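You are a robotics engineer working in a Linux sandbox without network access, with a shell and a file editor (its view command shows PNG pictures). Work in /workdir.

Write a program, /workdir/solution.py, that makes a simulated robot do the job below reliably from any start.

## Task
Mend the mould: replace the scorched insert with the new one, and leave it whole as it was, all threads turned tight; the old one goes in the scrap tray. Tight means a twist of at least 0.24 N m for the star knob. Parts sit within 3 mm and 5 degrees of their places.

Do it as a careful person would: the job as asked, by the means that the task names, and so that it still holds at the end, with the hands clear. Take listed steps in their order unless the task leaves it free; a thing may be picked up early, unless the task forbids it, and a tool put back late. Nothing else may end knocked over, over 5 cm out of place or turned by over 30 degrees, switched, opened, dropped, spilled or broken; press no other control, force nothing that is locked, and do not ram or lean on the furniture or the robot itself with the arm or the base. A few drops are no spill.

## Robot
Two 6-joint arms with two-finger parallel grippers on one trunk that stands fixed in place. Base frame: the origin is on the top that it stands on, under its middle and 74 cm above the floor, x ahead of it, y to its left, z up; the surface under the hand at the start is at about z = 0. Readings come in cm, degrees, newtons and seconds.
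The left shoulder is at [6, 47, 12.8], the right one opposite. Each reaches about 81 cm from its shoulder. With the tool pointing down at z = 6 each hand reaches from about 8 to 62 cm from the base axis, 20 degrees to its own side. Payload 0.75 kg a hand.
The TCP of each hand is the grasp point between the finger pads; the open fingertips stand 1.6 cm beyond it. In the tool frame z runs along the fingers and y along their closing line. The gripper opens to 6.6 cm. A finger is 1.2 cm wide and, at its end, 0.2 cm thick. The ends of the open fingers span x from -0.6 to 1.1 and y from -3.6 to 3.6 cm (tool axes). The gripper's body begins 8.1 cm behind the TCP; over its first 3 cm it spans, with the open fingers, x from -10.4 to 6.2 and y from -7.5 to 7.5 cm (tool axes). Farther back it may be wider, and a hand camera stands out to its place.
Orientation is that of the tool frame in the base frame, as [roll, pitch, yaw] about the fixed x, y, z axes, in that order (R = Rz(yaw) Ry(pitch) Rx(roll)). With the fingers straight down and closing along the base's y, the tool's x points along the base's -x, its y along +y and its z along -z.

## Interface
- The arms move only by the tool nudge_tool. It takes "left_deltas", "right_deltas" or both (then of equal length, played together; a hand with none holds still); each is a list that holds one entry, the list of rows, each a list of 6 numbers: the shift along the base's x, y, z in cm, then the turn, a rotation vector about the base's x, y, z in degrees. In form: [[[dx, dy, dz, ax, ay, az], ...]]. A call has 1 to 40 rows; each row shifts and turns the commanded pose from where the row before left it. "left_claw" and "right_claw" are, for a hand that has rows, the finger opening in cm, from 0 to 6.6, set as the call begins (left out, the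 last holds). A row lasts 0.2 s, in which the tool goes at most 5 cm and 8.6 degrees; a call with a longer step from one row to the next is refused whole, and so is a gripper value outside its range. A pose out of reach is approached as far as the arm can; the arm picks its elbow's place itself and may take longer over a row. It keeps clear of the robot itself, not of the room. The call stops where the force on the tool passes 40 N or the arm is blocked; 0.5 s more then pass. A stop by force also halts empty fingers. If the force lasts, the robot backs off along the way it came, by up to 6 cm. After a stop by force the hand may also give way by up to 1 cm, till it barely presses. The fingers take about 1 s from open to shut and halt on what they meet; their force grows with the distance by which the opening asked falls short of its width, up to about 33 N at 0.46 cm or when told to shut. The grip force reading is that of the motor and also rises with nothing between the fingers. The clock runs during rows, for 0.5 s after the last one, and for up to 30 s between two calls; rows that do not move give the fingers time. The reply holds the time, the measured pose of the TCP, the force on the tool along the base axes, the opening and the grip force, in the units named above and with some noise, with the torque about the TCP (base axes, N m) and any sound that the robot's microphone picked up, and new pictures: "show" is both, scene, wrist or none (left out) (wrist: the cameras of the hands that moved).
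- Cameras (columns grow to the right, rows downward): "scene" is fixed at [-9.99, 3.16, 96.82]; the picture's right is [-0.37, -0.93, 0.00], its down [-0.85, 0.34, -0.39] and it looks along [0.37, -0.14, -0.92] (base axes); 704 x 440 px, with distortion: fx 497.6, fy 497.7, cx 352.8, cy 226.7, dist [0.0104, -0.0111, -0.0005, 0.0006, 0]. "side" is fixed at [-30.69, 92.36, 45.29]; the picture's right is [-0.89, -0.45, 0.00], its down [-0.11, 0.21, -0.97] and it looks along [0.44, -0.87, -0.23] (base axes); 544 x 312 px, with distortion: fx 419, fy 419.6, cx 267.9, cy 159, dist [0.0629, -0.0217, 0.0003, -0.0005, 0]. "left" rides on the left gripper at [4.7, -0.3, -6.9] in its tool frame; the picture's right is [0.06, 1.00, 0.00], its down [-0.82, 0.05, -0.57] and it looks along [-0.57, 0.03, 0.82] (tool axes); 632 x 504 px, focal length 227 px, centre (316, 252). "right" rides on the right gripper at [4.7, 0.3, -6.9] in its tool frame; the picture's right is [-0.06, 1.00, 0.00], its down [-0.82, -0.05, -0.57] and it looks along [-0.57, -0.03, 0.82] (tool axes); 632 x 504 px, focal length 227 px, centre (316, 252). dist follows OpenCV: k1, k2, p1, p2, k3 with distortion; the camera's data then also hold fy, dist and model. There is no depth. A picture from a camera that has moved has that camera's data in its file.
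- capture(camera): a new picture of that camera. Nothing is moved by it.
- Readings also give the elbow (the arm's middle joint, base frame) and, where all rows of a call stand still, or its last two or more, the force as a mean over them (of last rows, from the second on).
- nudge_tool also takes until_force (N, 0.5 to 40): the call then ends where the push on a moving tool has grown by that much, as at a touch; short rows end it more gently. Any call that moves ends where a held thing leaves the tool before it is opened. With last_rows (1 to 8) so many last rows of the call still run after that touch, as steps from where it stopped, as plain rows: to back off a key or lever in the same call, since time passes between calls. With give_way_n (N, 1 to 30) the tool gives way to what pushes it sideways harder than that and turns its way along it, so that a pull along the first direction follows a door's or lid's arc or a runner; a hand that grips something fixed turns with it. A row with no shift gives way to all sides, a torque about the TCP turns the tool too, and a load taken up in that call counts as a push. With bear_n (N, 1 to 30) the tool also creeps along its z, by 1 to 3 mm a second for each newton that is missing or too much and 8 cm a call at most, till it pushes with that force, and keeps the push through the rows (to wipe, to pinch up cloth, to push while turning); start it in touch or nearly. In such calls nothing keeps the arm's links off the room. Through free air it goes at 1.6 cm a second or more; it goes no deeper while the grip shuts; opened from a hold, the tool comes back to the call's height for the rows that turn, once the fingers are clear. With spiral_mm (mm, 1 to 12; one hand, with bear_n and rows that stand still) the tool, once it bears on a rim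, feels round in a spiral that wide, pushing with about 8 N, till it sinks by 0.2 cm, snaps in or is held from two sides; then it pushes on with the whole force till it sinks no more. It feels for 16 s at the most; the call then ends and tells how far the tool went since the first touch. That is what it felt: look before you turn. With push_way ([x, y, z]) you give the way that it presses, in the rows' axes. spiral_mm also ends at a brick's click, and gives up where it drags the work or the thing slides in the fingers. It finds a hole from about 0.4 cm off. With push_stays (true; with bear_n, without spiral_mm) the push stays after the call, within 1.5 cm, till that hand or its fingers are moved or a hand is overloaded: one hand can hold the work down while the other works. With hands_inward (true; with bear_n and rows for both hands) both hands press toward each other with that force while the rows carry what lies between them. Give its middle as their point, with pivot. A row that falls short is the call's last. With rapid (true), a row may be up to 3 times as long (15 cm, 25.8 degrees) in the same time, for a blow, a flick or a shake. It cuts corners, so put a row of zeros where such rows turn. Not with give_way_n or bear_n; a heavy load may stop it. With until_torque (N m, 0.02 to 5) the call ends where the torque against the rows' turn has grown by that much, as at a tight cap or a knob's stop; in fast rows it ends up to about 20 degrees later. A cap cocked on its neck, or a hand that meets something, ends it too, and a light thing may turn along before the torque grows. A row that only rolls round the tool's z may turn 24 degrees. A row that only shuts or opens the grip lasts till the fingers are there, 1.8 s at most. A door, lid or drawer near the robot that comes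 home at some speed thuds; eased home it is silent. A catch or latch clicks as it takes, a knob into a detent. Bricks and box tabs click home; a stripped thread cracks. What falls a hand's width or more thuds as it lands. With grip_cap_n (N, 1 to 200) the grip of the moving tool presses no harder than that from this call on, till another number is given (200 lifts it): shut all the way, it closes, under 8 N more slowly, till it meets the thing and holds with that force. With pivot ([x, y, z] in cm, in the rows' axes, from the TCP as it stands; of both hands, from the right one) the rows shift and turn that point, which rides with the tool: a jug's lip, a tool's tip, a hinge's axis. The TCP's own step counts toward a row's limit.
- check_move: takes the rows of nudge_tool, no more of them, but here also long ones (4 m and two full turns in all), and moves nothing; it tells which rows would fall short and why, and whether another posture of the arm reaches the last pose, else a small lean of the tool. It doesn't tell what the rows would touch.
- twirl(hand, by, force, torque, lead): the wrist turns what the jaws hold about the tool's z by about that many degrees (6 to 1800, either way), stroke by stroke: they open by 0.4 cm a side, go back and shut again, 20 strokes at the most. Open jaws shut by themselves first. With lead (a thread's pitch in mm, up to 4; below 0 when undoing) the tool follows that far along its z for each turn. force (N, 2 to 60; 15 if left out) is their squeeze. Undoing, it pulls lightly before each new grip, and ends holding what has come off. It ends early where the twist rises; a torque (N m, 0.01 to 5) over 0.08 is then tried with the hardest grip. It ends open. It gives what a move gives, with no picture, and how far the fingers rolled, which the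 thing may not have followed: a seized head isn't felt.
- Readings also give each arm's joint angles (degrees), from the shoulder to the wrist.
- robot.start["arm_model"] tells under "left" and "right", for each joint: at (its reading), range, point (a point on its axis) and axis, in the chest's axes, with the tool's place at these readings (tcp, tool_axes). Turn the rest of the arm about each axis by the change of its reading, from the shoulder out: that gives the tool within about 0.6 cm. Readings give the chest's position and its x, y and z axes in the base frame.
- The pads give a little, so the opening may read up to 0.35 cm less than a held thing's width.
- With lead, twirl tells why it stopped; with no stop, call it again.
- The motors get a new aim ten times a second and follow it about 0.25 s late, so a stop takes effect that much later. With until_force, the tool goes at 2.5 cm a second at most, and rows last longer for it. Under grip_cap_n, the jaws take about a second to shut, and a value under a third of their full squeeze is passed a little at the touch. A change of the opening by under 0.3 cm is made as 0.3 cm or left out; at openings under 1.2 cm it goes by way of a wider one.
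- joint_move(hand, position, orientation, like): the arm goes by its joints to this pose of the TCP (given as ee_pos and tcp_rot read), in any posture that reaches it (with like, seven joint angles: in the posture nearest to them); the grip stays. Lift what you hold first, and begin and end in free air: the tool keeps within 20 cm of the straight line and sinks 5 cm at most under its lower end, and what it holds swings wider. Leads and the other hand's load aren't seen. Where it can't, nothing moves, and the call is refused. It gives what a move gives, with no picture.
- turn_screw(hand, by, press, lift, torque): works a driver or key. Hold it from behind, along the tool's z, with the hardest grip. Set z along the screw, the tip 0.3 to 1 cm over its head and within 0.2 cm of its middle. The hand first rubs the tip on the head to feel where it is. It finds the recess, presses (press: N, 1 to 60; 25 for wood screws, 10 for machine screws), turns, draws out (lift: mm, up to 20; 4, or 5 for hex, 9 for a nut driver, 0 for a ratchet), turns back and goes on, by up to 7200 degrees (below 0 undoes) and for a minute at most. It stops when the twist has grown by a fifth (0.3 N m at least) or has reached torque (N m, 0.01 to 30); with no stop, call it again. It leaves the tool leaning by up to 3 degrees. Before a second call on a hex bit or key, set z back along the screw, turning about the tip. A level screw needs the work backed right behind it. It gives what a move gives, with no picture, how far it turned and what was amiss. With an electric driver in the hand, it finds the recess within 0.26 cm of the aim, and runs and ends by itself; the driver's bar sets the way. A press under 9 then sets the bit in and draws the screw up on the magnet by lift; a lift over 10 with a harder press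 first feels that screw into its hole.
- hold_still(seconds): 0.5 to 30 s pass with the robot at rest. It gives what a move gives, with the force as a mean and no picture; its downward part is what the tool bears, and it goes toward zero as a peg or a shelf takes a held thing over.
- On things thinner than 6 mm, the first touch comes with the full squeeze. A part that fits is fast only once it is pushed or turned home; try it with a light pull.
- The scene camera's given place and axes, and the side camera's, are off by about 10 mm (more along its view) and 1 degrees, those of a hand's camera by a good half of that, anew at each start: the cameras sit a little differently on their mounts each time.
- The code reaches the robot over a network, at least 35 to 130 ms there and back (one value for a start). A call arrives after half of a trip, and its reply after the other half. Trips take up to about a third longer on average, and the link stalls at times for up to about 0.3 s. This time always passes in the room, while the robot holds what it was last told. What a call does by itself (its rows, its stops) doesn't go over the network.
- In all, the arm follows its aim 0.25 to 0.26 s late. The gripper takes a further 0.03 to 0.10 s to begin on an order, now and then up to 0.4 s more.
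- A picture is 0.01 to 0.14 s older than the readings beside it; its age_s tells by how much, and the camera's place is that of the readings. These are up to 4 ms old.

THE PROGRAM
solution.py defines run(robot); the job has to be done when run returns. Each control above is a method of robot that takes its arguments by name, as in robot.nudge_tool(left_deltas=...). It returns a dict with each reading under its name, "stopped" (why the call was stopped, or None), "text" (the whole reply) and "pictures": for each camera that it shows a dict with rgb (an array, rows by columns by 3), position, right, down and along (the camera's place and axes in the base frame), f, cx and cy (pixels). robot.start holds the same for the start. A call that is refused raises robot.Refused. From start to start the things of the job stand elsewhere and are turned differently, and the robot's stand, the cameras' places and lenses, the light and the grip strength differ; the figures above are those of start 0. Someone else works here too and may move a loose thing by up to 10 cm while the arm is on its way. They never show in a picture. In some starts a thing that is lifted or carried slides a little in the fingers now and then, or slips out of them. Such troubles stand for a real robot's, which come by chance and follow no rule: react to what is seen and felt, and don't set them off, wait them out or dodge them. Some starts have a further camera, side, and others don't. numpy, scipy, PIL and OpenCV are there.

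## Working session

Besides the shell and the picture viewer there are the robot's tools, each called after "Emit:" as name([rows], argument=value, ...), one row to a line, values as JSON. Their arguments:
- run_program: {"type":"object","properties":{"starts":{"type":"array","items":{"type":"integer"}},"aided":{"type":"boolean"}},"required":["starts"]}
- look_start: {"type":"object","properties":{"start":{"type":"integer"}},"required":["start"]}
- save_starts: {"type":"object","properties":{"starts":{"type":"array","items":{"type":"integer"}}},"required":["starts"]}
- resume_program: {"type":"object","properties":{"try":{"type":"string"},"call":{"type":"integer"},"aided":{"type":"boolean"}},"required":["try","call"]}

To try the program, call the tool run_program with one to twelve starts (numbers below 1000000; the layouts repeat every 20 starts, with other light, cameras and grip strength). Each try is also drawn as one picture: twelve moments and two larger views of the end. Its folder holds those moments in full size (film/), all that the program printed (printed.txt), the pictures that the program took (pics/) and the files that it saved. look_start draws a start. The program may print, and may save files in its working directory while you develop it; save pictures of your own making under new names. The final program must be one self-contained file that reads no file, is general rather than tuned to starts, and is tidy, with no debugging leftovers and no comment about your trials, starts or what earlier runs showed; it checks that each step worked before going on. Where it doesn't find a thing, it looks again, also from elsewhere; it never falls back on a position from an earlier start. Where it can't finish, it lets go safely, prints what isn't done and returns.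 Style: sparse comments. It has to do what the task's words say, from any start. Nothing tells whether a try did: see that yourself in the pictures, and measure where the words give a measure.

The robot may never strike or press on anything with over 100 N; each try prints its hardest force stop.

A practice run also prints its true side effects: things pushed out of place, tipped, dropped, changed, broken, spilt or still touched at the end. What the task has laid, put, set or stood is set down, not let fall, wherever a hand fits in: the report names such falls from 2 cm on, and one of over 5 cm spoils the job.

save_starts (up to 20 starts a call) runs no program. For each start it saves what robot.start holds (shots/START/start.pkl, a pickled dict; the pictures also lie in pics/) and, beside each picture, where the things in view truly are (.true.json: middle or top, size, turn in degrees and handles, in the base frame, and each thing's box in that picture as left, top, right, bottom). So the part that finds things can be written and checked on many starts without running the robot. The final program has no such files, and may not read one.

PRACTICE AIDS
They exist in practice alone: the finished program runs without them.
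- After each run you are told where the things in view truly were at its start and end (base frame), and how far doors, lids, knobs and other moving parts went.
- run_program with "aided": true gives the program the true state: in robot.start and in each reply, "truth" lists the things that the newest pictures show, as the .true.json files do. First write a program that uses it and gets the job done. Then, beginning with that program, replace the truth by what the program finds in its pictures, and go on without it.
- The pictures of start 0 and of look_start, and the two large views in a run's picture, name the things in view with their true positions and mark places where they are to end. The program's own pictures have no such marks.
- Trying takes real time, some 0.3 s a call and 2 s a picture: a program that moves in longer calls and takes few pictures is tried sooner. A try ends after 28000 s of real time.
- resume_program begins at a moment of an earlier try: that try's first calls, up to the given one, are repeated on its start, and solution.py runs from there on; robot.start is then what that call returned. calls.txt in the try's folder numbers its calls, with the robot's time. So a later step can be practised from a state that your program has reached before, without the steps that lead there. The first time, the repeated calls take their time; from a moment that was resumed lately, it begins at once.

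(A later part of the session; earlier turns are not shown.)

```bash
cd /workdir; cat dev/drive.py dev/dbg.py dev/rep.py; cat solution.py
```

```text
import sys;sys.path.insert(0,'/workdir/dev')
import core,job,dbg,pickle,time,os,traceback
from core import *
class Count:
    def __init__(s,robot,n=0): s.r=robot;s.n=n;s.start=robot.start;s.Refused=robot.Refused;s.last=robot.start
    def __getattr__(s,k):
        if k.startswith('__'): raise AttributeError(k)
        f=getattr(s.r,k)
        def g(**kw):
            s.n+=1;r=f(**kw);s.last=r;return r
        return g
    def __getstate__(s): return {'n':s.n}
NAMES={'top plate':'mould top plate'}
def hook(robot,J):
    log=dbg.logger();ll=open('learn.txt','a');os.makedirs('v',exist_ok=True);seen=set()
    def note(*a):
        if a[0]=='learn': print(a[1],*np.round(np.hstack(a[2:]),3),file=ll,flush=True)
        elif a[0]=='PIC':
            v,items,blocks,tag=a[1:];items=[i for i in items if i[1] is not None]
            cv2.imwrite('v/%04d_%s.jpg'%(robot.n,tag),dbg.draw(core,v,items,2,blocks)[...,::-1],[1,80])
            A=v.arm;pickle.dump(dict(jpg=cv2.imencode('.png',v.rgb)[1],pose=v.pose,tool=v.tool,f=v.f,centre=v.centre,opening=v.opening,M=J.mould.pose,bare=A.bare,hold=A.hold if A.held else None,fits=[i[1] for i in items],truth=A.reply.get('truth')),open('v/%04d_%s.pkl'%(robot.n,tag),'wb'))
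        elif a[0]=='TRUTH':
            A,th,T=a[1:];tr=A.reply.get('truth') or []
            b=[t for t in tr if t['name']=='mould bolster']
            if b: J.true_mould=upright(*b[0]['centre'][:2],0,b[0]['yaw']+90)
            c=[t for t in tr if t['name']==NAMES.get(th.name,th.name) and 'centre' in t]
            if c and hasattr(J,'true_mould'):
                h={'top plate':1.85,'star knob':1.15,'scrap tray':1.4}.get(th.name,1.2);p=apply(J.true_mould@inv(J.mould.pose)@T,[0,0,h]);t=min(c,key=lambda t:norm(t['centre']-p))
                log('      true-fit',t['centre']-p,'true',t['centre'],'yaw',t['yaw'],'tilt',t['tilt'],'fit tilt',tilt_of(T),'mould',J.true_mould[:2,3],yaw_of(J.true_mould))
        else: log('%4d %5.0f'%(robot.n,robot.last['time']),*a)
    core.HOOK[0]=note;return note
def dump(J,tag):
    for a in J.arms: a.reply={k:v for k,v in a.reply.items() if k!='pictures'}
    pickle.dump(J,open('%s%d_%d.pkl'%(tag,J.step,J.arms[0].robot.n),'wb'))
def drive(robot,load=None,stop=99):
    if load:
        J=pickle.load(open(load,'rb'));R=J.arms[0].robot;R.__init__(robot,R.n)
        for t in J.things:
            for n in ('INSERT','KNOB','PLATE','TRAY'):
                if len(t.shape)==len(getattr(core,n)) and np.allclose(t.shape[0].z1,getattr(core,n)[0].z1,atol=.1): t.shape=getattr(core,n)
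    else: R=Count(robot);J=job.Job(R);J.step=0
    note=hook(R,J);t0=time.time()
    try:
        while J.step<min(stop,len(J.steps())):
            f,*args=J.steps()[J.step];note('=====',J.step,f.__name__,'real',time.time()-t0)
            dump(J,'ck')
            (J.attempt(f,*args) if hasattr(J,'attempt') else f(*args));J.step+=1
        note('DONE',time.time()-t0)
    except Exception: note('FAILED',traceback.format_exc());dump(J,'tr')
import numpy as np,cv2,pickle,os
from PIL import Image
np.set_printoptions(precision=2,suppress=True,linewidth=200)
def logger(fn='log.txt'):
    f=open(fn,'a')
    def note(*a):
        print(*[('%.2f'%x if isinstance(x,(float,np.floating)) else x) for x in a],file=f,flush=True)
    return note
def draw(C,view,items,sc=2,blocks=()):
    im=cv2.resize(view.rgb,None,fx=sc,fy=sc,interpolation=cv2.INTER_CUBIC)
    for (shape,T),col in zip(items,[(0,255,0),(255,0,255),(0,255,255),(255,255,0),(255,0,0)]*3):
        P,_=C.seen_edges(view,shape,T,blocks)
        for u in view.project(C.apply(T,P)): cv2.circle(im,tuple(map(int,np.round(((u+.5)*sc-.5)*16))),14,col,-1,cv2.LINE_AA,4)
    return im
def save(im,fn): Image.fromarray(im).save(fn)
def grid(ims,cols):
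    ims=list(ims)+[np.zeros_like(ims[0])]*(-len(ims)%cols)
    return np.vstack([np.hstack(ims[k:k+cols]) for k in range(0,len(ims),cols)])
import sys,re,glob,numpy as np
def nums(s): return [float(x) for x in re.findall(r'-?\d+\.?\d*(?:e-?\d+)?',s)]
for d in sorted(sum((glob.glob('/workdir/runs/%s*'%a) for a in sys.argv[1:]),[])):
    L=open(d+'/log.txt').read().split('\n');print('==',d.split('/')[-1],[l for l in L if l][-1][:90]);last=None
    for l in L:
        w=l.split()
        if len(w)<3: continue
        k=w[2];show=False
        if k in('stopped','unsettled','find','spiral','bad','sync','trouble','lost','found','right'): show=True
        if k=='inspect':
            a=nums(l[l.index('['):]);key=tuple(w[3:5])
            if last and last[0]==key and int(w[0])-last[2]<25 and (np.abs(np.array(a[:5])-last[1][:5])/[.15,.15,.2,3,3]).max()>1: show=True
            if a[6]<.3 or abs(a[4])>4: show=True
            last=key,np.array(a),int(w[0])
        if k=='locate':
            a=nums(l[l.index('change'):])
            if a[6]<.35 or (int(w[0])>36 and (np.abs(a[:6])/[.5,.5,.3,1.5,1.5,2]).max()>1): show=True
        if k=='sight' and float(w[-2])<.35: show=True
        if k=='lower' and abs(float(w[-2])-float(w[-1]))>.3: show=True
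        if k=='measure':
            a=nums(l[l.index('['):])
            if (np.abs(a[:6])/[.15,.15,.2,3,3,3]).max()>1 or a[6]<.35: show=True
        if show: print(l[:170])
import sys;sys.path.insert(0,'/workdir/dev')
from drive import drive
def run(robot): drive(robot)
```

```bash
cd /workdir; sed -n 335,410p dev/core.py
```

```text
        step, match = robust_step(J, offset, weight, sigma, prior, x)
        x = x + step
    return Fit(about @ twist(x) @ rest, match, len(J), float(x @ prior @ x))


def edge_maps(view):
    """Blurred edge strength for twelve directions of the edge's normal."""
    if view.maps is None:
        f = cv2.GaussianBlur(view.features, (0, 0), 1.2)
        gx, gy = cv2.Sobel(f, -1, 1, 0) / 8, cv2.Sobel(f, -1, 0, 1) / 8
        xx, xy, yy = (gx * gx).sum(2), (gx * gy).sum(2), (gy * gy).sum(2)
        size = [np.sqrt(np.maximum(xx * c * c + 2 * xy * c * s + yy * s * s, 0))
                for c, s in ((np.float32(np.cos(a)), np.float32(np.sin(a))) for a in np.arange(12) * np.pi / 12)]
        pure = [np.maximum(size[k] - size[k - 6], 0) for k in range(12)]
        view.maps = [np.pad(cv2.GaussianBlur(g / (g + 0.03), (0, 0), 1.5), SLIDE) for g in pure]
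    return view.maps


def edge_scores(view, shape, T, reach, blocks):
    """Edge strength along the shape's outline for each shift of up to `reach` pixels, and the outline's length."""
    points, ways = seen_edges(view, shape, T, blocks)
    uv, normal = edge_normals(lambda P: view.project(apply(T, P)), points, ways)
    bins = np.round(np.arctan2(normal[:, 1], normal[:, 0]) / np.pi * 12).astype(int) % 12
    maps, size = edge_maps(view), 2 * reach + 1
    scores = np.zeros((size, size), np.float32)
    for (u, v), k in zip(np.round(uv).astype(int) + SLIDE - reach, bins):
        scores += maps[k][v:v + size, u:u + size]
    return scores, len(points)


def slide_shape(view, shape, poses, reach, blocks=()):
    """Slide each pose across the picture to its best place; best first."""
    reach, found = min(int(reach), SLIDE), []
    for T in poses:
        scores, count = edge_scores(view, shape, T, reach, blocks)
        if count >= 12:
            v, u = np.unravel_index(scores.argmax(), scores.shape)
            depth = apply(inv(view.pose) @ T, shape[0].corners.mean(0))[2]
            found.append((scores.max() / count, shifted(T, view.pose[:3, :2] @ [u - reach, v - reach] * depth / view.f)))
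    return [T for _, T in sorted(found, key=lambda pair: -pair[0])]


def place_shape(views, shape, poses, centre, offsets, blocks):
    """Shift each pose by the offset that suits all the pictures; best first."""
    shifts = [np.round(view.project(centre + offsets) - view.project(centre)).astype(int).clip(-SLIDE, SLIDE) for view in views]
    found = []
    for T in poses:
        total, length = 0, 30
        for view, shift in zip(views, shifts):
            reach = abs(shift).max()
            scores, count = edge_scores(view, shape, T, reach, blocks)
            total, length = total + scores[shift[:, 1] + reach, shift[:, 0] + reach], length + count
        found.append((total.max() / length, shifted(T, offsets[total.argmax()])))
    return [T for _, T in sorted(found, key=lambda pair: -pair[0])]


def best_fit(view, shape, guess, spread, reach, poses=None, blocks=(), about=None, tries=3):
    starts = slide_shape(view, shape, poses or [guess], reach, blocks)[:tries]
    return max((fit_shape([view], shape, guess, spread, blocks, start, about) for start in [guess] + starts),
               key=lambda fit: fit.score)


def fit_mount(views, nominal):
    """The hand camera's true place in the tool frame, from the open fingers' outlines."""
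    spread = np.array([0.6, 0.5, 0.6, 0.3, 0.3, 0.3])
    share = np.concatenate([(np.arange(n) + 0.5) / n for _, _, n, _ in FINGER_EDGES])
    a, b, _, bright = (np.repeat(part, [e[2] for e in FINGER_EDGES], 0) for part in zip(*FINGER_EDGES))
    mirror = np.array([1, -1, 1])
    ways = np.vstack([(b - a) * mirror, b - a])

    def outline(view):
        points = a + share[:, None] * (b - a) + [0, view.opening / 2, 0]
        return np.vstack([points * mirror, points])

    def normals(view, x):
        uv, normal = edge_normals(lambda P: view.pixels(apply(inv(moved(nominal, x)), P)), outline(view), ways)
```

```bash
cd /workdir; sed -n 1,480p dev/job.py
```

```text
from core import *
from scipy import ndimage

# ---------------------------------------------------------------- things

# Tests on brightness, redness and greenness, each less that of the bare table.
COLOURS = {
    'bare': lambda light, red, green: (red < 0.14) & (light > -0.8) & (light < 0.33),
    'metal': lambda light, red, green: (light > 0.12) & (red < 0.5),
    'brass': lambda light, red, green: (green > 0.42) & (green > 0.6 * red),
    'brown': lambda light, red, green: (light < -0.4) & (red > 0.45) & (green > 0.26 * red) & (green < 0.62 * red),
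    'black': lambda light, red, green: (light < -0.35) & (red > 0.08) & (red < 0.6),
    'red': lambda light, red, green: (red > 0.7) & (green < 0.26 * red),
}


def coloured(view, points, colour, blocks=()):
    return COLOURS[colour](*np.moveaxis(view.tones(points, blocks) - view.arm.bare, -1, 0))


def grid(xs, ys, z=0.0):
    return np.stack(np.meshgrid(xs, ys, [z], indexing='ij'), -1)[:, :, 0]


def level(T, z=0.0):
    return upright(T[0, 3], T[1, 3], z, yaw_of(T))


def turns(yaws, pitches, rolls):
    return [rot([0, 0, a]) @ rot([b, 0, 0]) @ rot([0, c, 0]) for a in yaws for b in pitches for c in rolls]


def all_round(width):
    return [(rot([0, 0, a])[:, 1], width) for a in range(0, 360, 30)]


class Thing:
    """A loose thing that stands on its own z = 0. While it sits on the mould, `seat` is its pose there."""
    period, weight = 180, 0.0

    def __init__(self, home=None):
        self.home, self.seat, self.pose, self.lost = home, home, None, False
        self.footprint = grid(*(np.linspace(-side / 2, side / 2, int(side / 1.4) + 2) for side in self.size[:2])).reshape(-1, 3)
        self.corners = np.vstack([prism.corners for prism in self.shape])
        self.points = np.vstack([self.footprint, self.footprint + [0, 0, self.size[2]]])

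    @property
    def stands(self):
        return self.seat is None and not self.lost and tilt_of(self.pose) < 0.01 and self.pose[2, 3] == 0

    def missing(self, why):
        self.lost = True
        return Trouble(f'the {self.name} {why}')


class Mould(Thing):
    name, colour, shape, size = 'mould', 'metal', BOLSTER, (5.6, 18.4, KNOB_SEAT)


class Tray(Thing):
    name, colour, shape, size = 'scrap tray', 'red', TRAY_RIM, (11.8, 8.8, 2.8)


class Part(Thing):
    """A thing to be gripped: squarely from above at the height `grip`, or by any of its `sides` at its `middle`.
    It may lie in any of its `attitudes`, which its `rough` shape doesn't tell from their `twins`."""
    twins, span, play = [np.eye(3)], 1.6, (0.5, 7)

    def square(self, hold):
        return (abs(hold[0, 3]) < self.play[0] and tilt_of(hold) > 180 - self.play[1]
                and -0.6 < hold[2, 3] - self.grip < 0.75 and abs(wrap(yaw_of(hold), self.period)) < 31)

    def resting(self, hold):
        """Its pose on the table, at the origin, with the hand leaning to stand it as upright as it can."""
        (x, y, z), period = (hold[:3, 2], 360) if abs(hold[1, 2]) < 0.7 else (hold[:3, 0], 90)
        T = hand_down([0, 0, 0], 0, np.clip(wrap(np.degrees(np.arctan2(x, -z)), period), -47, 33)) @ hold
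        T = level(T) if tilt_of(T) < 6 else T
        return shifted(T, -np.r_[apply(T, [0, 0, self.middle])[:2], apply(T, self.corners)[:, 2].min()])


class Insert(Part):
    name, colour, shape, rough, size, grip, middle = 'new insert', 'brass', INSERT, INSERT[:1], (2.2, 3.0, 2.4), 2.95, 1.2
    sides = [(sign * np.eye(3)[k], width) for k, width in ((1, 3.0), (0, 2.2), (2, 2.4)) for sign in (1, -1)]
    attitudes = turns(range(0, 180, 12), (0, 22, -22, 45, -45, 68, -68, 90), (0, 22, 45, 68))
    twins = turns([0], [0], (0, 90, 180, 270))


class Knob(Part):
    name, colour, shape, rough, size, grip, middle = 'star knob', 'black', KNOB, ROUND_KNOB, (3.0, 3.0, 2.1), 2.35, 1.5
    sides, period, play = all_round(3.1), 60, (0.15, 2.5)
    attitudes = turns([0], [0], (0, 180)) + turns(range(0, 360, 12), [0], (20, 40, 59, 75, 90, 110, 135, 160))
    twins = turns(range(0, 60, 12), [0], [0])
    undone, phase = 0, None


class Plate(Part):
    name, colour, shape, rough, size, grip, middle = 'top plate', 'metal', PLATE, PLATE, (5.6, 18.4, 1.45), 3.3, 2.6
    sides, weight, span = all_round(2.7), 3.8, 6
    attitudes = turns(range(0, 180, 8), (0, 9, -9, 18, -18), (0, 18, -18, 36, -36, 60, -60, 90, -90, 150, -150))


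def search(view, thing, places, blocks=(), spread=(1, 1, 0.25, 0.7, 0.7, 8)):
    """The best fit of a thing that stands on the table where it last stood, or near one of these places."""
    if thing.pose is not None:
        fit = fit_shape([view], thing.shape, thing.pose, spread, blocks)
        if fit.match > 0.42 and fit.count > 50:
            return fit
    step = max(1.0, min(thing.size[:2]) / 2.3)
    tops = places + [0, 0, thing.size[2]]
    tops = tops[coloured(view, tops, thing.colour, blocks)]
    _, first = np.unique(np.round(tops[:, :2] / step), axis=0, return_index=True)
    yaws = np.arange(0, thing.period, 8 if thing.size[1] > 5 else 12)
    poses = [upright(x, y, 0, yaw) for x, y, _ in tops[np.sort(first)[:30]] for yaw in yaws]
    eye, fits = view.pose[:3, 3], []
    starts = slide_shape(view, thing.shape, poses, step * view.f / norm(tops[0] - eye) + 3, blocks)[:8] if poses else []
    for T in starts + [thing.pose] * (thing.pose is not None):
        fit = fit_shape([view], thing.shape, shifted(T, (T[:3, 3] - eye) * T[2, 3] / (eye[2] - T[2, 3])), spread, blocks)
        face = apply(fit.pose, thing.footprint * 0.8 + [0, 0, thing.size[2]])
        if coloured(view, face, thing.colour, blocks).sum() > 0.25 * view.sees(face, blocks).sum():
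            fits.append(fit)
    return max(fits, key=lambda fit: fit.match * np.sqrt(fit.count), default=Fit(None))


def search_lying(views, part, centre, blocks):
    """The best fit, in several pictures, of a part that lies anyhow near this point."""
    def refined(shape, poses):
        fits = [fit_shape(views, shape, T, [0.3] * 3 + [10] * 3, blocks, about=T @ middle) for T in poses]
        return max(fits, key=lambda fit: (fit.match - 0.15) * fit.count)

    middle = frame([0, 0, part.middle])
    poses = [frame(centre, R) @ inv(middle) for R in part.attitudes]
    offsets = np.mgrid[-1:1:31j, -1:1:31j, -0.7:0.7:19j].reshape(3, -1).T * part.span
    for shrink, keep in ((1, 60), (0.3, 10)):
        poses = place_shape(views, part.rough, poses, centre, offsets * shrink, blocks)[:keep]
        centre = (poses[0] @ middle)[:3, 3]
    best = refined(part.rough, poses).pose
    return refined(part.shape, [best @ middle @ frame(R=R) @ inv(middle) for R in part.twins])


class Table:
    """How high things stand on the table. Whatever isn't known is taken to rise as steeply as a leaning card."""
    STEP, CORNER = 0.5, np.array([-4, -46])
    CELLS = grid(np.arange(-4, 66, STEP), np.arange(-46, 46, STEP))

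    def __init__(self):
        self.bare = np.zeros(self.CELLS.shape[:2], bool)

    def add(self, views, known):
        self.bare |= ndimage.distance_transform_edt(self.draw(known) == 0) < 1.8 / self.STEP
        for view in views:
            self.bare |= coloured(view, self.CELLS, 'bare')
        bare = ndimage.binary_closing(np.pad(self.bare, 3, 'edge'), iterations=2)[3:-3, 3:-3]
        patches, _ = ndimage.label(ndimage.binary_opening(bare, iterations=2))
        bare = patches == np.bincount(patches[patches > 0]).argmax()
        self.ground = np.minimum(2 * self.STEP * ndimage.distance_transform_edt(~bare), 27)

    def draw(self, known):
        heights = np.zeros(self.CELLS.shape[:2], np.float32)
        for corners in sorted((apply(T, prism.corners) for T, prism in known), key=lambda c: c[:, 2].max()):
            cells = np.round((corners[:, :2] - self.CORNER) / self.STEP).astype(np.int32)[:, ::-1]
            cv2.fillConvexPoly(heights, cv2.convexHull(np.ascontiguousarray(cells)), corners[:, 2].max())
        return heights

    def heights(self, known):
        return ndimage.maximum_filter(np.maximum(self.ground, self.draw(known)), 3)

    def at(self, values, points):
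        cell = np.clip(np.round((points[..., :2] - self.CORNER) / self.STEP).astype(int), 0, np.array(values.shape) - 1)
        return values[cell[..., 0], cell[..., 1]]

    def clearance(self, heights, points):
        return (points[..., 2] - self.at(heights, points)).min(-1)


def trunk_clearance(points):
    return norm(points[..., :2], axis=-1).min(-1) - 4.0


class Grasp:
    """A pose of the hand round a part, and the tilt with which the part can then be set down."""

    def __init__(self, pose, width, tilt, cost):
        self.pose, self.width, self.tilt, self.cost = pose, width, tilt, cost


def ways_to_grip(part, pose):
    for turn in range(0, 360, part.period):
        yield Grasp(pose @ hand_down([0, 0, part.grip], turn), part.sides[0][1], -1, -3 + 0.5 * (part.weight > 0 < turn))
    for axis, width in part.sides:
        across = pose[:3, :3] @ axis
        if abs(across[2]) < 0.6:
            down = across * across[2] - [0, 0, 1]
            down /= norm(down)
            for lean in (0, 12, -15, 24, -30, 35, -45):
                R = np.c_[np.cross(across, down), across, down] @ rot([0, lean, 0])
                for depth in (0.9, 1.4):
                    hand = frame(apply(pose, [0, 0, part.middle]) - depth * R[:, 2], R)
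                    tilt = 135 if axis[2] else tilt_of(part.resting(inv(hand) @ pose))
                    yield Grasp(hand, width, tilt, max(tilt - 10, 0) / 25 + abs(lean) / 60 + depth / 2 + 2 * abs(across[2]))


# ---------------------------------------------------------------- seeing

class Scene:
    """Both arms, and what is known of the things before them."""

    def __init__(self, robot):
        self.arms = [Arm(robot, 'left'), Arm(robot, 'right')]
        self.knobs = [Knob(upright(0, y, KNOB_SEAT)) for y in STUDS]
        self.plate = Plate(upright(0, 0, PLATE_SEAT))
        self.inserts = [Insert(upright(0, y, POCKET_FLOOR, 90)) for y in POCKETS]
        self.new, self.old, self.tray, self.mould = Insert(), None, Tray(), Mould()
        self.parts = self.knobs + [self.plate] + self.inserts + [self.new]
        self.table = None

    def holder(self, thing):
        return next((arm for arm in self.arms if arm.held is thing), None)

    def arms_at(self, pose):
        """The arms that reach this place, nearest first."""
        return sorted((arm for arm in self.arms if arm.distance(pose) < 56), key=lambda arm: arm.distance(pose))

    def pose_of(self, thing):
        return thing.pose if thing.seat is None else self.mould.pose @ thing.seat

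    def mould_shape(self, without=None):
        shape = BOLSTER + [prism for y in STUDS for prism in placed(STUD, upright(0, y))]
        seated = [part for part in self.parts if part.seat is not None and not part.lost and part is not without]
        for part in seated:
            if self.plate not in seated or not isinstance(part, Insert):
                shape += placed(ROUND_KNOB if part in self.knobs else part.shape, part.seat)
        return shape if self.plate in seated else shape + RIMS

    def loose(self, without=None):
        """The bodies of all that lies about."""
        things = [thing for thing in self.parts + [self.tray] if thing.seat is None and thing.pose is not None
                  and not thing.lost and thing is not without and not self.holder(thing)]
        return [body for thing in things for body in bodies(TRAY if thing is self.tray else thing.shape, thing.pose)]

    def known(self, without=None):
        return bodies(self.mould_shape(without), self.mould.pose) + self.loose(without)

    def in_hand(self, arm):
        return bodies(arm.held.shape, arm.pose @ arm.hold) if arm.held else []

    def travel(self, arm, goal):
        """Go to a pose over whatever lies between."""
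        def at(T, z, turned=None):
            return frame([T[0, 3], T[1, 3], z], (T if turned is None else turned)[:3, :3])

        for other in self.arms:
            if other is not arm:
                self.park(other)
        arm.parked = False
        here, heights, outline = arm.pose, self.table.heights(self.known()), arm.outline()
        low = min(here[2, 3], goal[2, 3])
        middle = frame(np.maximum((here[:3, 3] + goal[:3, 3]) / 2, [20, -99, 0]))
        routes = [[], [at(here, 0, goal)], [at(goal, 0, here)], [at(middle, 0, here), at(middle, 0, goal)]]
        options = []
        for k, route in enumerate(routes):
            try:
                path = arm.path([at(T, low) for T in [here] + route + [goal]], arm.q, 1.0)
            except Trouble:
                continue
            points = np.vstack([apply(at(moved(arm.chain.forward(q)[0], arm.error), low), outline) for q in path])
            z = low + max(0, 1.2 - self.table.clearance(heights, points))
            options.append((z + 0.5 * k + 20 * max(0, 1 - trunk_clearance(points)), z, route))
        if not options:
            raise Trouble('a place is out of reach')
        _, z, route = min(options, key=lambda option: option[0])
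        note('travel', arm.name, here[:3, 3], goal[:3, 3], 'yaw', yaw_of(goal), 'z', z, len(route), np.array([o[0] for o in options]))
        lift = [at(here, z)] * bool(here[2, 3] < z - 0.1)
        drop = [at(goal, z)] * bool(goal[2, 3] < z - 0.1)
        if not arm.go(*lift, *(at(T, z) for T in route), *drop, goal, speed=2.0 if arm.held else 3.0):
            raise Trouble('the arm met something on its way')

    def park(self, arm):
        if not arm.parked:
            arm.parked = True
            self.travel(arm, arm.rest)
            arm.parked = True
            arm.sync()

    def locate(self, arm, view, without=None, sure=True):
        """Learn from a picture of the mould where the hand truly is; False if the mould isn't seen there."""
        shape, guess, about = self.mould_shape(without), self.mould.pose, frame(arm.pose[:3, 3])
        blocks = self.in_hand(arm) + self.loose() + (bodies(without.shape, guess @ without.home) if without else [])
        fit = best_fit(view, shape, guess, [0.2] * 3 + [0.6] * 3, 12, None, blocks, about, 1) if arm.located else Fit(None)
        if fit.match < 0.3 and sure:
            poses = [guess @ upright(0, 0, 0, yaw) for yaw in range(-9, 10, 3)]
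            fit = max(fit, best_fit(view, shape, guess, [1, 1, 1, 4, 4, 4], 58, poses, blocks, about, 4), key=lambda f: f.score)
        error = gap(arm.read, guess @ inv(fit.pose) @ arm.pose) if fit.count else arm.error
        note('locate' if sure else 'glimpse', arm.name, error, 'change', error - arm.error, fit.match, fit.count)
        note('PIC', view, [(shape, fit.pose)], blocks, 'locate')
        if fit.match < 0.27 or fit.count < (40 if sure else 200):
            return False
        if arm.located and (norm((error - arm.error)[:2]) > 0.9 or abs((error - arm.error)[5]) > 2.5):
            self.mould.pose = level(fit.pose)
            error = gap(arm.read, self.mould.pose @ inv(fit.pose) @ arm.pose)
        arm.error, arm.located = error, True
        view.place(arm.pose, arm.mount)
        return True

    def track(self, arm, without=None):
        """Look at the mould and at what the hand holds."""
        view = arm.look()
        if arm.held:
            self.inspect(arm, view)
        if not self.locate(arm, view, without):
            raise self.mould.missing('is not where it was')
        return view

    def inspect(self, arm, view):
        """Measure how the part sits between the fingers."""
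        part, tool = arm.held, view.tool
        spins = range(0, 60, 15) if part in self.knobs else [0]
        poses = [tool @ frame(R=rot([0, tilt, 0])) @ arm.hold @ upright(0, 0, 0, spin) for tilt in (-12, 0, 12) for spin in spins]
        spread = [0.15, 0.05, 0.2, 0.7, 2.5, 30 if part in self.knobs and tilt_of(arm.hold) > 170 else 1]
        fit = best_fit(view, part.shape, tool @ arm.hold, spread, 25, poses, about=tool)
        hold = inv(tool) @ fit.pose
        note('inspect', arm.name, part.name, hold[:3, 3], turn_of(hold[:3, :3] @ rot([0, 180, 0])), fit.match, fit.count)
        note('PIC', view, [(part.shape, fit.pose)], (), 'inspect')
        note('TRUTH', arm, part, fit.pose)
        if fit.match > 0.2:
            arm.hold = hold

    def free_places(self, thing, around, radius):
        """Bare places of the table, nearest first."""
        places = self.table.CELLS[self.table.heights(self.known(thing)) < 1.5]
        distance = norm(places[:, :2] - around, axis=1)
        return places[np.argsort(distance)[:(distance < radius).sum()]]

    def sight(self, arm, thing, radius=13):
        """Look again at a loose thing; how far it is from where it was thought to be."""
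        view, before, blocks = arm.look(), thing.pose, self.in_hand(arm) + self.known(thing)
        if thing.stands:
            fit = search(view, thing, self.free_places(thing, before[:2, 3], radius), blocks)
        else:
            about = before @ frame([0, 0, thing.middle])
            fit = best_fit(view, thing.shape, before, [0.3] * 3 + [2] * 3, 15, None, blocks, about)
        note('sight', arm.name, thing.name, fit.pose is not None and untwist(fit.pose), fit.match, fit.count)
        note('PIC', view, [(thing.shape, fit.pose)], blocks, 'sight')
        if fit.match < 0.25:
            raise thing.missing('is not where it was')
        note('TRUTH', arm, thing, fit.pose)
        if thing.stands:
            thing.pose = upright(*fit.pose[:2, 3], 0, yaw_of(before) + wrap(yaw_of(fit.pose) - yaw_of(before), thing.period))
            if norm(fit.pose[:2, 3] - arm.pose[:2, 3]) < 5 and arm.pose[2, 3] < 7:
                arm.error[2] -= 0.5 * fit.pose[2, 3]
        else:
            thing.pose = fit.pose
        change = gap(before, thing.pose)
        return norm(change[:3]) + norm(change[3:]) / 25

    def look_from(self, arm, pose):
        """A picture from this pose, or from as far above it as there is room; None if there is none."""
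        points = apply(pose, arm.outline())
        pose = shifted(pose, [0, 0, max(0, 2 - self.table.clearance(self.table.heights(self.known()), points))])
        if trunk_clearance(points) < 1 or not arm.reaches(pose, 0):
            return None
        self.travel(arm, pose)
        view = arm.look()
        if not self.mould.lost:
            self.locate(arm, view, sure=False)
        return view

    def patches(self, views, part):
        """Points at which there is more of the part's colour than the known things account for; best first."""
        known = self.known(part)
        alike = [body for other in self.parts if type(other) is type(part) and other is not part and not other.lost
                 for body in bodies(other.shape, self.pose_of(other))]
        points = self.table.CELLS + self.table.draw(known)[..., None] * [0, 0, 1] + [0, 0, 1.1]
        flat, votes = points.reshape(-1, 3), 0
        for view in views:
            behind = view.on_level(view.project(flat), 0)
            telling = (view.sees(flat, known) & view.sees(behind, alike)).reshape(points.shape[:2])
            votes = votes + telling * (2.0 * coloured(view, points, part.colour) - 1)
        votes = ndimage.gaussian_filter(votes * (self.table.ground < 8), 1.2)
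        peaks = (votes == ndimage.maximum_filter(votes, 7)) & (votes > 0.3)
        note('patches', part.name, points[peaks][np.argsort(-votes[peaks])][:4].ravel(), np.sort(votes[peaks])[::-1][:4])
        return list(points[peaks][np.argsort(-votes[peaks])])

    def examine(self, part, centre):
        """Look at a point from three sides; whether the part lies there."""
        arm, views = min(self.arms, key=lambda arm: arm.distance(frame(centre))), []
        for choice in ((-120, -90, -60), (0, 20, -20), (120, 90, 60)):
            for turn in choice:
                view = self.look_from(arm, hand_down(centre, arm.facing(frame(centre)) + turn) @ frame([4, 0, -6 - part.span]))
                if view:
                    views.append(view)
                    break
        if not views:
            return False
        fit = search_lying(views, part, centre, self.known(part))
        note('examine', part.name, centre, untwist(fit.pose), tilt_of(fit.pose), fit.match, fit.count)
        note('VIEWS', views, part, centre, fit.pose)
        note('TRUTH', arm, part, fit.pose)
        if fit.match < 0.3 or fit.count < 60:
            return False
        self.place(part, fit.pose)
        self.table.add(views, self.known())
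        return True

    def place(self, thing, pose):
        """Note where a thing has been found: home, on the table or lying anyhow."""
        last = pose if thing.pose is None else self.pose_of(thing)
        pose = max((pose @ upright(0, 0, 0, turn) for turn in range(0, 360, thing.period)), key=lambda T: T[:3, 1] @ last[:3, 1])
        thing.pose, thing.seat, thing.lost = pose, None, False
        if tilt_of(pose) < 6 and pose[2, 3] < 0.25 or not isinstance(thing, Part):
            thing.pose = level(pose)
        elif thing.home is not None:
            miss = untwist(inv(self.mould.pose @ thing.home) @ pose)
            if norm(miss[:2]) < 0.3 and tilt_of(pose) < 6:
                if thing in self.knobs and miss[2] < 1.1:
                    thing.undone = 0 if miss[2] < 0.25 else THREAD
                    thing.seat = shifted(thing.home, [0, 0, max(miss[2], 0)])
                elif miss[2] < 0.3 and abs(wrap(miss[5], 180)) < 4:
                    thing.seat = thing.home

    def find(self, thing):
        """Look for a thing from above, from one place after another."""
        near = np.array([22, 0, 0]) if thing.pose is None else self.pose_of(thing)[:3, 3]
        arms = [arm for arm in self.arms if arm.held] or self.arms
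        stands = [(arm, np.array([x, y * arm.side, 28])) for arm in arms for x in (12, 21, 30) for y in (8, 22, 36)]
        stands.sort(key=lambda stand: norm(near[:2] - stand[1][:2] - [6, 0]))
        nearest = min(arms, key=lambda arm: arm.distance(frame(near)))
        first = [(nearest, np.array([near[0] - 4, near[1] + y * nearest.side, 19])) for y in (6, -2)]
        views, tried = [], []
        self.mould.shape = self.mould_shape()
        for k, (arm, point) in enumerate(first + stands[:12]):
            view = self.look_from(arm, hand_down(point, 0))
            views += [view] * bool(view)
            if not views or k == 0:
                continue
            self.table.add(views[-2:], self.known())
            centres = []
            if thing.size[1] > 5:
                fit = search(views[-1], thing, self.free_places(thing, near[:2], 25) if thing is not self.mould else
                             grid(np.arange(8, 44), np.arange(-20, 21)).reshape(-1, 3), self.in_hand(arm))
                note('find', thing.name, fit.match, fit.count)
                note('PIC', views[-1], [(thing.shape, fit.pose)], (), 'find')
                if fit.match > 0.35 and thing is not self.plate:
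                    return self.place(thing, fit.pose)
                centres = [apply(fit.pose, [0, 0, thing.size[2]])] if fit.match > 0.35 else []
            else:
                centres = self.patches(views, thing)[:2]
                note('VIEWS', views, thing, near, None)
            if isinstance(thing, Part):
                under = self.table.at(ndimage.maximum_filter(self.table.draw(self.known()), 5), near)
                for centre in centres + [np.r_[near[:2], under + thing.middle]]:
                    if all(norm(centre - other) > 1.5 for other in tried):
                        tried.append(centre)
                        if self.examine(thing, centre):
                            return
        raise Trouble(f'the {thing.name} was not found')

    def check_home(self, arm, part):
        """Look whether a part sits in its place on the mould."""
        view = self.track(arm, without=part)
        home, blocks = self.mould.pose @ part.home, bodies(BOLSTER, self.mould.pose)
        shape = ROUND_KNOB if part in self.knobs else part.shape
        fits = [fit_shape([view], shape, shifted(home, [0, 0, z]), [0.1, 0.1, 0.4, 2, 2, 2], blocks) for z in (0, 1)]
        fit = max(fits, key=lambda fit: fit.score)
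        miss = gap(home, fit.pose)
        note('measure', part.name, miss, fit.match, fit.count, np.array([f.match for f in fits]))
        note('PIC', view, [(shape, fit.pose)], (), 'measure')
        note('TRUTH', arm, part, fit.pose)
        if fit.match < 0.25 or norm(miss[:2]) > 0.25 or miss[2] > 0.25 or norm(miss[3:]) > 4:
            raise part.missing('is not home')


# ---------------------------------------------------------------- handling

class Bench(Scene):

    def grasp_for(self, arm, part, pose, worst=180):
        """The best grasp of the part at that pose, of those that set it down tilted by `worst` at most (-1: square)."""
        known, options = [body for body in self.known(part) + bodies(part.shape, pose) if body[1].solid], []

        def room(points):
```

```bash
cd /workdir; sed -n 480,790p dev/job.py
```

```text
        def room(points):
            return min(distance_to(known, points), self.table.clearance(self.table.ground, points), trunk_clearance(points))

        for grasp in ways_to_grip(part, pose):
            if grasp.tilt <= worst and tilt_of(grasp.pose) > 128:
                fingers, body = finger_points(grasp.width + 1.2), np.vstack([HAND_BODY, HAND_BODY - [0, 0, 7]])
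                free = min(room(apply(grasp.pose, fingers)), room(apply(grasp.pose, body)) - 0.7)
                grasp.cost += 4 * max(0.2 - free, 0) - min(free, 0.5) + abs(wrap(yaw_of(grasp.pose) + 20 * arm.side)) / 400
                options += [grasp] * bool(free > (-0.3 if worst == 180 else 0.1))
        return next((grasp for grasp in sorted(options, key=lambda grasp: grasp.cost) if arm.reaches(grasp.pose)), None)

    def spot_for(self, arm, part, hold, here, takers, keep_free=()):
        """A roomy place near here where the hand can set the part down and a taker can go on with it, or None."""
        heights, rest = self.table.heights(self.known(part)), part.resting(hold)
        room = self.table.STEP * ndimage.distance_transform_edt(heights + self.table.draw(keep_free) == 0)
        hand = np.vstack([finger_points(4.4)[::2], HAND_BODY])
        places, options = self.table.CELLS[::3, ::3].reshape(-1, 3), []
        near = [norm(places[:, :2] - other.chain.points[1, :2], axis=1) < 54 for other in [arm] + takers]
        places = places[near[0] & np.any(near[1:], 0) & (norm(places, axis=1) > 11)]
        for yaw in range(0, 360, 30):
            T = upright(0, 0, 0, yaw) @ rest
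            turn = abs(wrap(yaw_of(T @ inv(hold)) - yaw_of(here)))
            least = self.table.at(room, places[:, None] + apply(T, part.points)).min(1)
            points = places[:, None] + apply(T @ inv(hold), hand)
            ok = (least > 1.2) & (self.table.clearance(heights, points) > 0) & (trunk_clearance(points) > 1)
            wanted = 4 if tilt_of(rest) < 6 else 7
            cost = norm(places[:, :2] - here[:2, 3], axis=1) - 2.5 * np.minimum(least, wanted) + 8 * np.maximum(2.2 - least, 0)
            options += [(c + turn / (20 if part.weight else 60), shifted(T, p)) for c, p in zip(cost[ok], places[ok])]
        for _, spot in sorted(options, key=lambda option: option[0])[:400]:
            after, worst = (level(spot), -1) if tilt_of(spot) < 30 else (spot, max(25, tilt_of(spot) - 65))
            if arm.reaches(spot @ inv(hold)) and any(self.grasp_for(taker, part, after, worst) for taker in takers):
                return spot
        return None

    def close_in(self, arm, part, yaw):
        """Bring the open fingers round a part on the mould."""
        def grasp(rise):
            return hand_down(self.pose_of(part)[:3, 3] + [0, 0, part.grip + rise], yaw_of(self.mould.pose) + yaw)

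        arm.claw(6.6)
        self.travel(arm, grasp(6.5))
        arm.sync()
        self.track(arm)
        arm.go(grasp(2.8))
        self.track(arm)
        arm.settle(grasp(2.8), 0.3, 0.4, 2)
        arm.go(grasp(0.3), claw=4.4)
        self.track(arm)
        arm.settle(grasp(0), 0.09, 0.13)

    def reach_for(self, arm, part, grasp):
        """Bring the open fingers round a loose part, looking again at each stage; False if it has been moved."""
        def goal(back):
            return part.pose @ relation @ frame([0, 0, -back])

        relation = inv(part.pose) @ grasp.pose
        arm.claw(6.6)
        self.travel(arm, goal(7))
        arm.sync()
        if self.sight(arm, part) > 2.5:
            return False
        arm.settle(goal(7), 0.5, 0.8, 3)
        arm.go(goal(3), claw=grasp.width + 2)
        if self.sight(arm, part) > 1.2:
            return False
        arm.settle(goal(3), 0.25, 0.4, 2)
        arm.go(goal(0.3), claw=grasp.width + 1.2)
        if self.sight(arm, part) > 0.7:
            arm.go(arm.pose @ frame([0, 0, -3]))
            return False
        arm.settle(goal(0), 0.08, 0.13)
        return True

    def grip(self, arm, part, width):
        arm.gripped = arm.claw(0)
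        if abs(arm.gripped - width) > 0.4:
            note('bad grip', arm.opening)
            raise part.missing('was not gripped')

    def take(self, arm, part):
        """From here on the gripped part moves with the hand."""
        hold = inv(arm.pose) @ self.pose_of(part)
        arm.held, arm.weight = part, part.weight
        arm.hold = shifted(hold, apply(hold, [0, 0, part.middle]) * [0, -1, 0])
        part.pose, part.seat = self.pose_of(part), None

    def lift(self, arm):
        """Raise the held part clear of what it rests on or in."""
        points = apply(arm.pose @ arm.hold, arm.held.points)
        rise, low = 0.3 - self.table.clearance(self.table.draw(self.known()), points), arm.pose[2, 3]
        if self.foot(arm) < 0.5 or rise < 0:
            arm.go(shifted(arm.pose, [0, 0, 1.5]))
        elif not arm.feel(low + rise, firm=8, step=0.3):
            arm.feel(low - 0.5)
            raise self.release(arm).missing('sticks')

    def pick(self, part, takers):
        """Pick a part up, with one of these hands if that can be."""
        if part.seat is None:
            for _ in range(4):
                options = [(arm, self.grasp_for(arm, part, part.pose)) for arm in self.arms if arm.distance(part.pose) < 70]
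                options = [(arm, grasp) for arm, grasp in options if grasp]
                if not options:
                    raise part.missing('is out of reach')
                arm, grasp = min(options, key=lambda o: o[1].cost + 2 * (o[0] not in takers) + o[0].distance(part.pose) / 30)
                note('grasp', arm.name, part.name, untwist(grasp.pose)[:3], yaw_of(grasp.pose), 180 - tilt_of(grasp.pose), grasp.width, grasp.tilt, grasp.cost)
                if self.reach_for(arm, part, grasp):
                    break
            else:
                raise Trouble(f'the {part.name} does not stay in one place')
            self.grip(arm, part, grasp.width)
        else:
            givers = self.arms_at(self.pose_of(part))
            arm = next((arm for arm in takers if arm in givers), givers[0])
            self.close_in(arm, part, 0 if part is self.plate else -90 * arm.side)
            self.grip(arm, part, part.sides[0][1])
        self.take(arm, part)
        self.lift(arm)
        self.inspect(arm, arm.look())
        return arm

    def release(self, arm, seat=None):
        part = arm.let_go()
        part.seat = seat
        arm.relax()
        arm.claw(arm.gripped + 1.3)
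        arm.go(arm.pose @ frame([0, 0, -3]))
        return part

    def foot(self, arm):
        """Height of the held part's lowest point."""
        return apply(arm.pose @ arm.hold, arm.held.corners)[:, 2].min()

    def lower(self, arm, floor, step=0.2):
        """Set the held part down by feel; whether it came to rest on that level."""
        arm.feel(arm.pose[2, 3] - self.foot(arm) + floor - 0.8, step=step)
        if self.foot(arm) > floor + 0.35:
            self.inspect(arm, arm.look())
        note('lower', arm.held.name, self.foot(arm), floor)
        return self.foot(arm) < floor + 0.35

    def put(self, arm, takers, keep_free=()):
        """Set the held part on the table, as upright as the hand can."""
        part = arm.held
        choices = [(takers, keep_free), (takers, ()), ([arm], ())]
        spots = (self.spot_for(arm, part, arm.hold, arm.pose, *choice) for choice in choices)
        spot = next((spot for spot in spots if spot is not None), None)
        if spot is None:
            raise Trouble(f'there is no room for the {part.name}')
        note('put', arm.name, part.name, untwist(spot), tilt_of(spot))
        hand, square = spot @ inv(arm.hold), tilt_of(spot) < 6 and tilt_of(arm.hold) > 160
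        self.travel(arm, shifted(hand, [0, 0, 1.5]))
        self.inspect(arm, arm.look())
        hand = spot @ inv(arm.hold) if square else hand
        arm.settle(shifted(hand, [0, 0, 0.7]), 0.5, 0.3, 1.5)
        if not self.lower(arm, 0) and self.foot(arm) > 1.2:
            self.table.ground = np.maximum(self.table.ground, self.table.draw(bodies(part.shape, spot)))
            raise Trouble('something lies in the way')
        self.release(arm)
        if square:
            part.pose = level(part.pose)
            self.sight(arm, part, 3)
        else:
            part.lost = True
            self.withdraw(arm)
            if not self.examine(part, apply(part.pose, [0, 0, part.middle])):
                self.find(part)

    def withdraw(self, arm):
        """Take the empty hand up and away from whatever it is at."""
        if 1 < arm.opening < 4:
            arm.relax()
            arm.claw(arm.opening + 1.3)
        if arm.pose[2, 3] < 13:
            arm.shift(-2 * arm.pose[:3, 2], [0, 0, max(0, 11 - arm.pose[2, 3])])
        arm.claw(6.6)
        arm.sync()

    def fetch(self, part, takers):
        """Get a part squarely into one of these hands, by way of the table if need be."""
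        for _ in range(6):
            arm = self.holder(part) or self.pick(part, takers)
            if arm in takers and (part is self.old or part.square(arm.hold)):
                return arm
            self.put(arm, takers)
        raise Trouble(f'the {part.name} cannot be gripped squarely')

    def set_aside(self, part, takers, keep_free=()):
        """See that a part stands on the table where one of these hands can take it again."""
        for _ in range(6):
            self.put(self.holder(part) or self.pick(part, takers), takers, keep_free)
            if self.stands_ready(part, takers):
                return
        raise Trouble(f'the {part.name} cannot be stood up')

    def stands_ready(self, part, takers):
        return not self.holder(part) and part.stands and any(self.grasp_for(arm, part, part.pose, -1) for arm in takers)

    def recover(self):
        """Free the hands, and find whatever has gone missing."""
        for arm in self.arms:
            if arm.held:
                self.lift(arm)
            elif not arm.parked:
                self.withdraw(arm)
        if self.table:
            if self.mould.lost:
                self.find(self.mould)
            for arm in self.arms:
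                if arm.held:
                    self.put(arm, [arm])
            for thing in self.parts + [self.tray]:
                if thing.lost:
                    self.find(thing)


# ---------------------------------------------------------------- the job

class Job(Bench):

    def calibrate(self, arm):
        """Find how the hand's camera sits, and the colour it gives the table."""
        arm.sync()
        arm.go(hand_down([22, 33 * arm.side, 22], 0), hand_down([14, 28 * arm.side, 12], -40 * arm.side))
        views = []
        for opening in (5.2, 6.6):
            arm.claw(opening)
            views.insert(0, arm.look())
        arm.mount, match = fit_mount(views, arm.mount)
        note('mount', arm.mount[:3, 3], match)
        arm.go(arm.rest)
        if match < 0.25:
            raise Trouble('the fingers are not seen clearly')

    def survey(self):
        """Find the mould, the tray, the new insert and the free table."""
        for arm in self.arms:
            self.calibrate(arm)
        self.mould.shape, self.mould.pose, self.table = self.mould_shape(), None, None
        views, seen = [], []
        places = grid(np.arange(8, 44), np.arange(-20, 21)).reshape(-1, 3)
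        for arm in self.arms:
            own, arm.located = [], False
            for pair in (((30, 12), (13, 12)), ((22, 3), (22, 22))):
                for x, y in pair:
                    arm.go(hand_down([x, y * arm.side, 30], 0), speed=3)
                    own.append(arm.look())
                arm.bare = np.nanmedian(own[1].tones(grid(np.arange(4, 24), np.arange(-30, 31))), (0, 1))
                fits = [(search(view, self.mould, places, spread=(1, 1, 1, 4, 4, 4)), view) for view in own[-2:]]
                fit, view = max(fits, key=lambda pair: pair[0].match * pair[0].count)
                note('mould', fit.pose is not None and untwist(fit.pose), fit.match)
                if fit.match > 0.3:
                    seen.append((view, fit.pose @ upright(0, 0, 0, 180 * round(yaw_of(fit.pose) / 180))))
                    break
            views += own
            arm.go(arm.rest, speed=3)
        if not seen:
            raise Trouble('the mould was not found')
        middles = [view.tool[:3, 3] - level(T)[:3, :3] @ apply(inv(T), view.tool[:3, 3]) for view, T in seen]
        self.mould.pose = upright(*np.mean(middles, 0)[:2], 0, np.mean([yaw_of(T) for _, T in seen]))
        for view, T in seen:
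            view.arm.error = gap(view.read, self.mould.pose @ inv(T) @ view.tool)
        self.anchor()
        self.map_table(views)

    def anchor(self):
        """Turn and shift the mould's pose so that both hands' travels over it agree with their readings."""
        travels, last = [], []
        for arm in self.arms:
            marks = []
            for y in (12, 3):
                arm.go(hand_down(self.mould.pose[:3, 3] + [-1, y * arm.side, 16], 0), speed=3)
                if not self.locate(arm, arm.look()):
                    raise Trouble('the mould was not found')
                marks.append([complex(*arm.read[:2, 3]), complex(*arm.pose[:2, 3])])
            read, true = np.diff(marks, axis=0)[0]
            travels.append(read / true)
            last.append(arm.read)
            arm.go(arm.rest, speed=3)
            arm.parked = True
        turned = self.mould.pose @ upright(0, 0, 0, np.angle(sum(travels), deg=True))
        for arm, read in zip(self.arms, last):
            arm.error = gap(read, turned @ inv(self.mould.pose) @ moved(read, arm.error))
        shift = np.r_[np.mean([arm.error[:2] for arm in self.arms], 0), 0]
        self.mould.pose = shifted(turned, -shift)
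        for arm in self.arms:
            arm.error[:3] -= shift
        note('anchor', untwist(self.mould.pose), [arm.error for arm in self.arms])

    def map_table(self, views):
        for view in views:
            view.place(moved(view.read, view.arm.error), view.arm.mount)
            fit = best_fit(view, self.mould.shape, self.mould.pose, [0.3] * 3 + [1.2] * 3, 15, about=frame(view.tool[:3, 3]))
            if fit.match > 0.35 and fit.count > 200:
                view.place(self.mould.pose @ inv(fit.pose) @ view.tool, view.arm.mount)
        self.table = Table()
        self.table.add(views, self.known())
        places = self.table.CELLS[(self.table.ground < 11) & (self.table.draw(self.known()) == 0)]
        for thing in (self.tray, self.new):
            fit = max((search(view, thing, places) for view in views), key=lambda fit: fit.match * np.sqrt(fit.count))
            note(thing.name, fit.pose is not None and untwist(fit.pose), fit.match, fit.count)
            thing.pose, thing.lost = (level(fit.pose), False) if fit.match > 0.3 else (None, True)
        self.table.add([], self.known())
        for thing in (self.tray, self.new):
            if thing.lost:
                self.find(thing)

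    def room_for_plate(self):
        """The hand that is to take the plate off, and the room that it will need on the table."""
        arms, hold = self.arms_at(self.mould.pose), inv(hand_down([0, 0, self.plate.grip], 0))
        options = [(arm, self.spot_for(arm, self.plate, hold, self.mould.pose, [arm])) for arm in arms]
```

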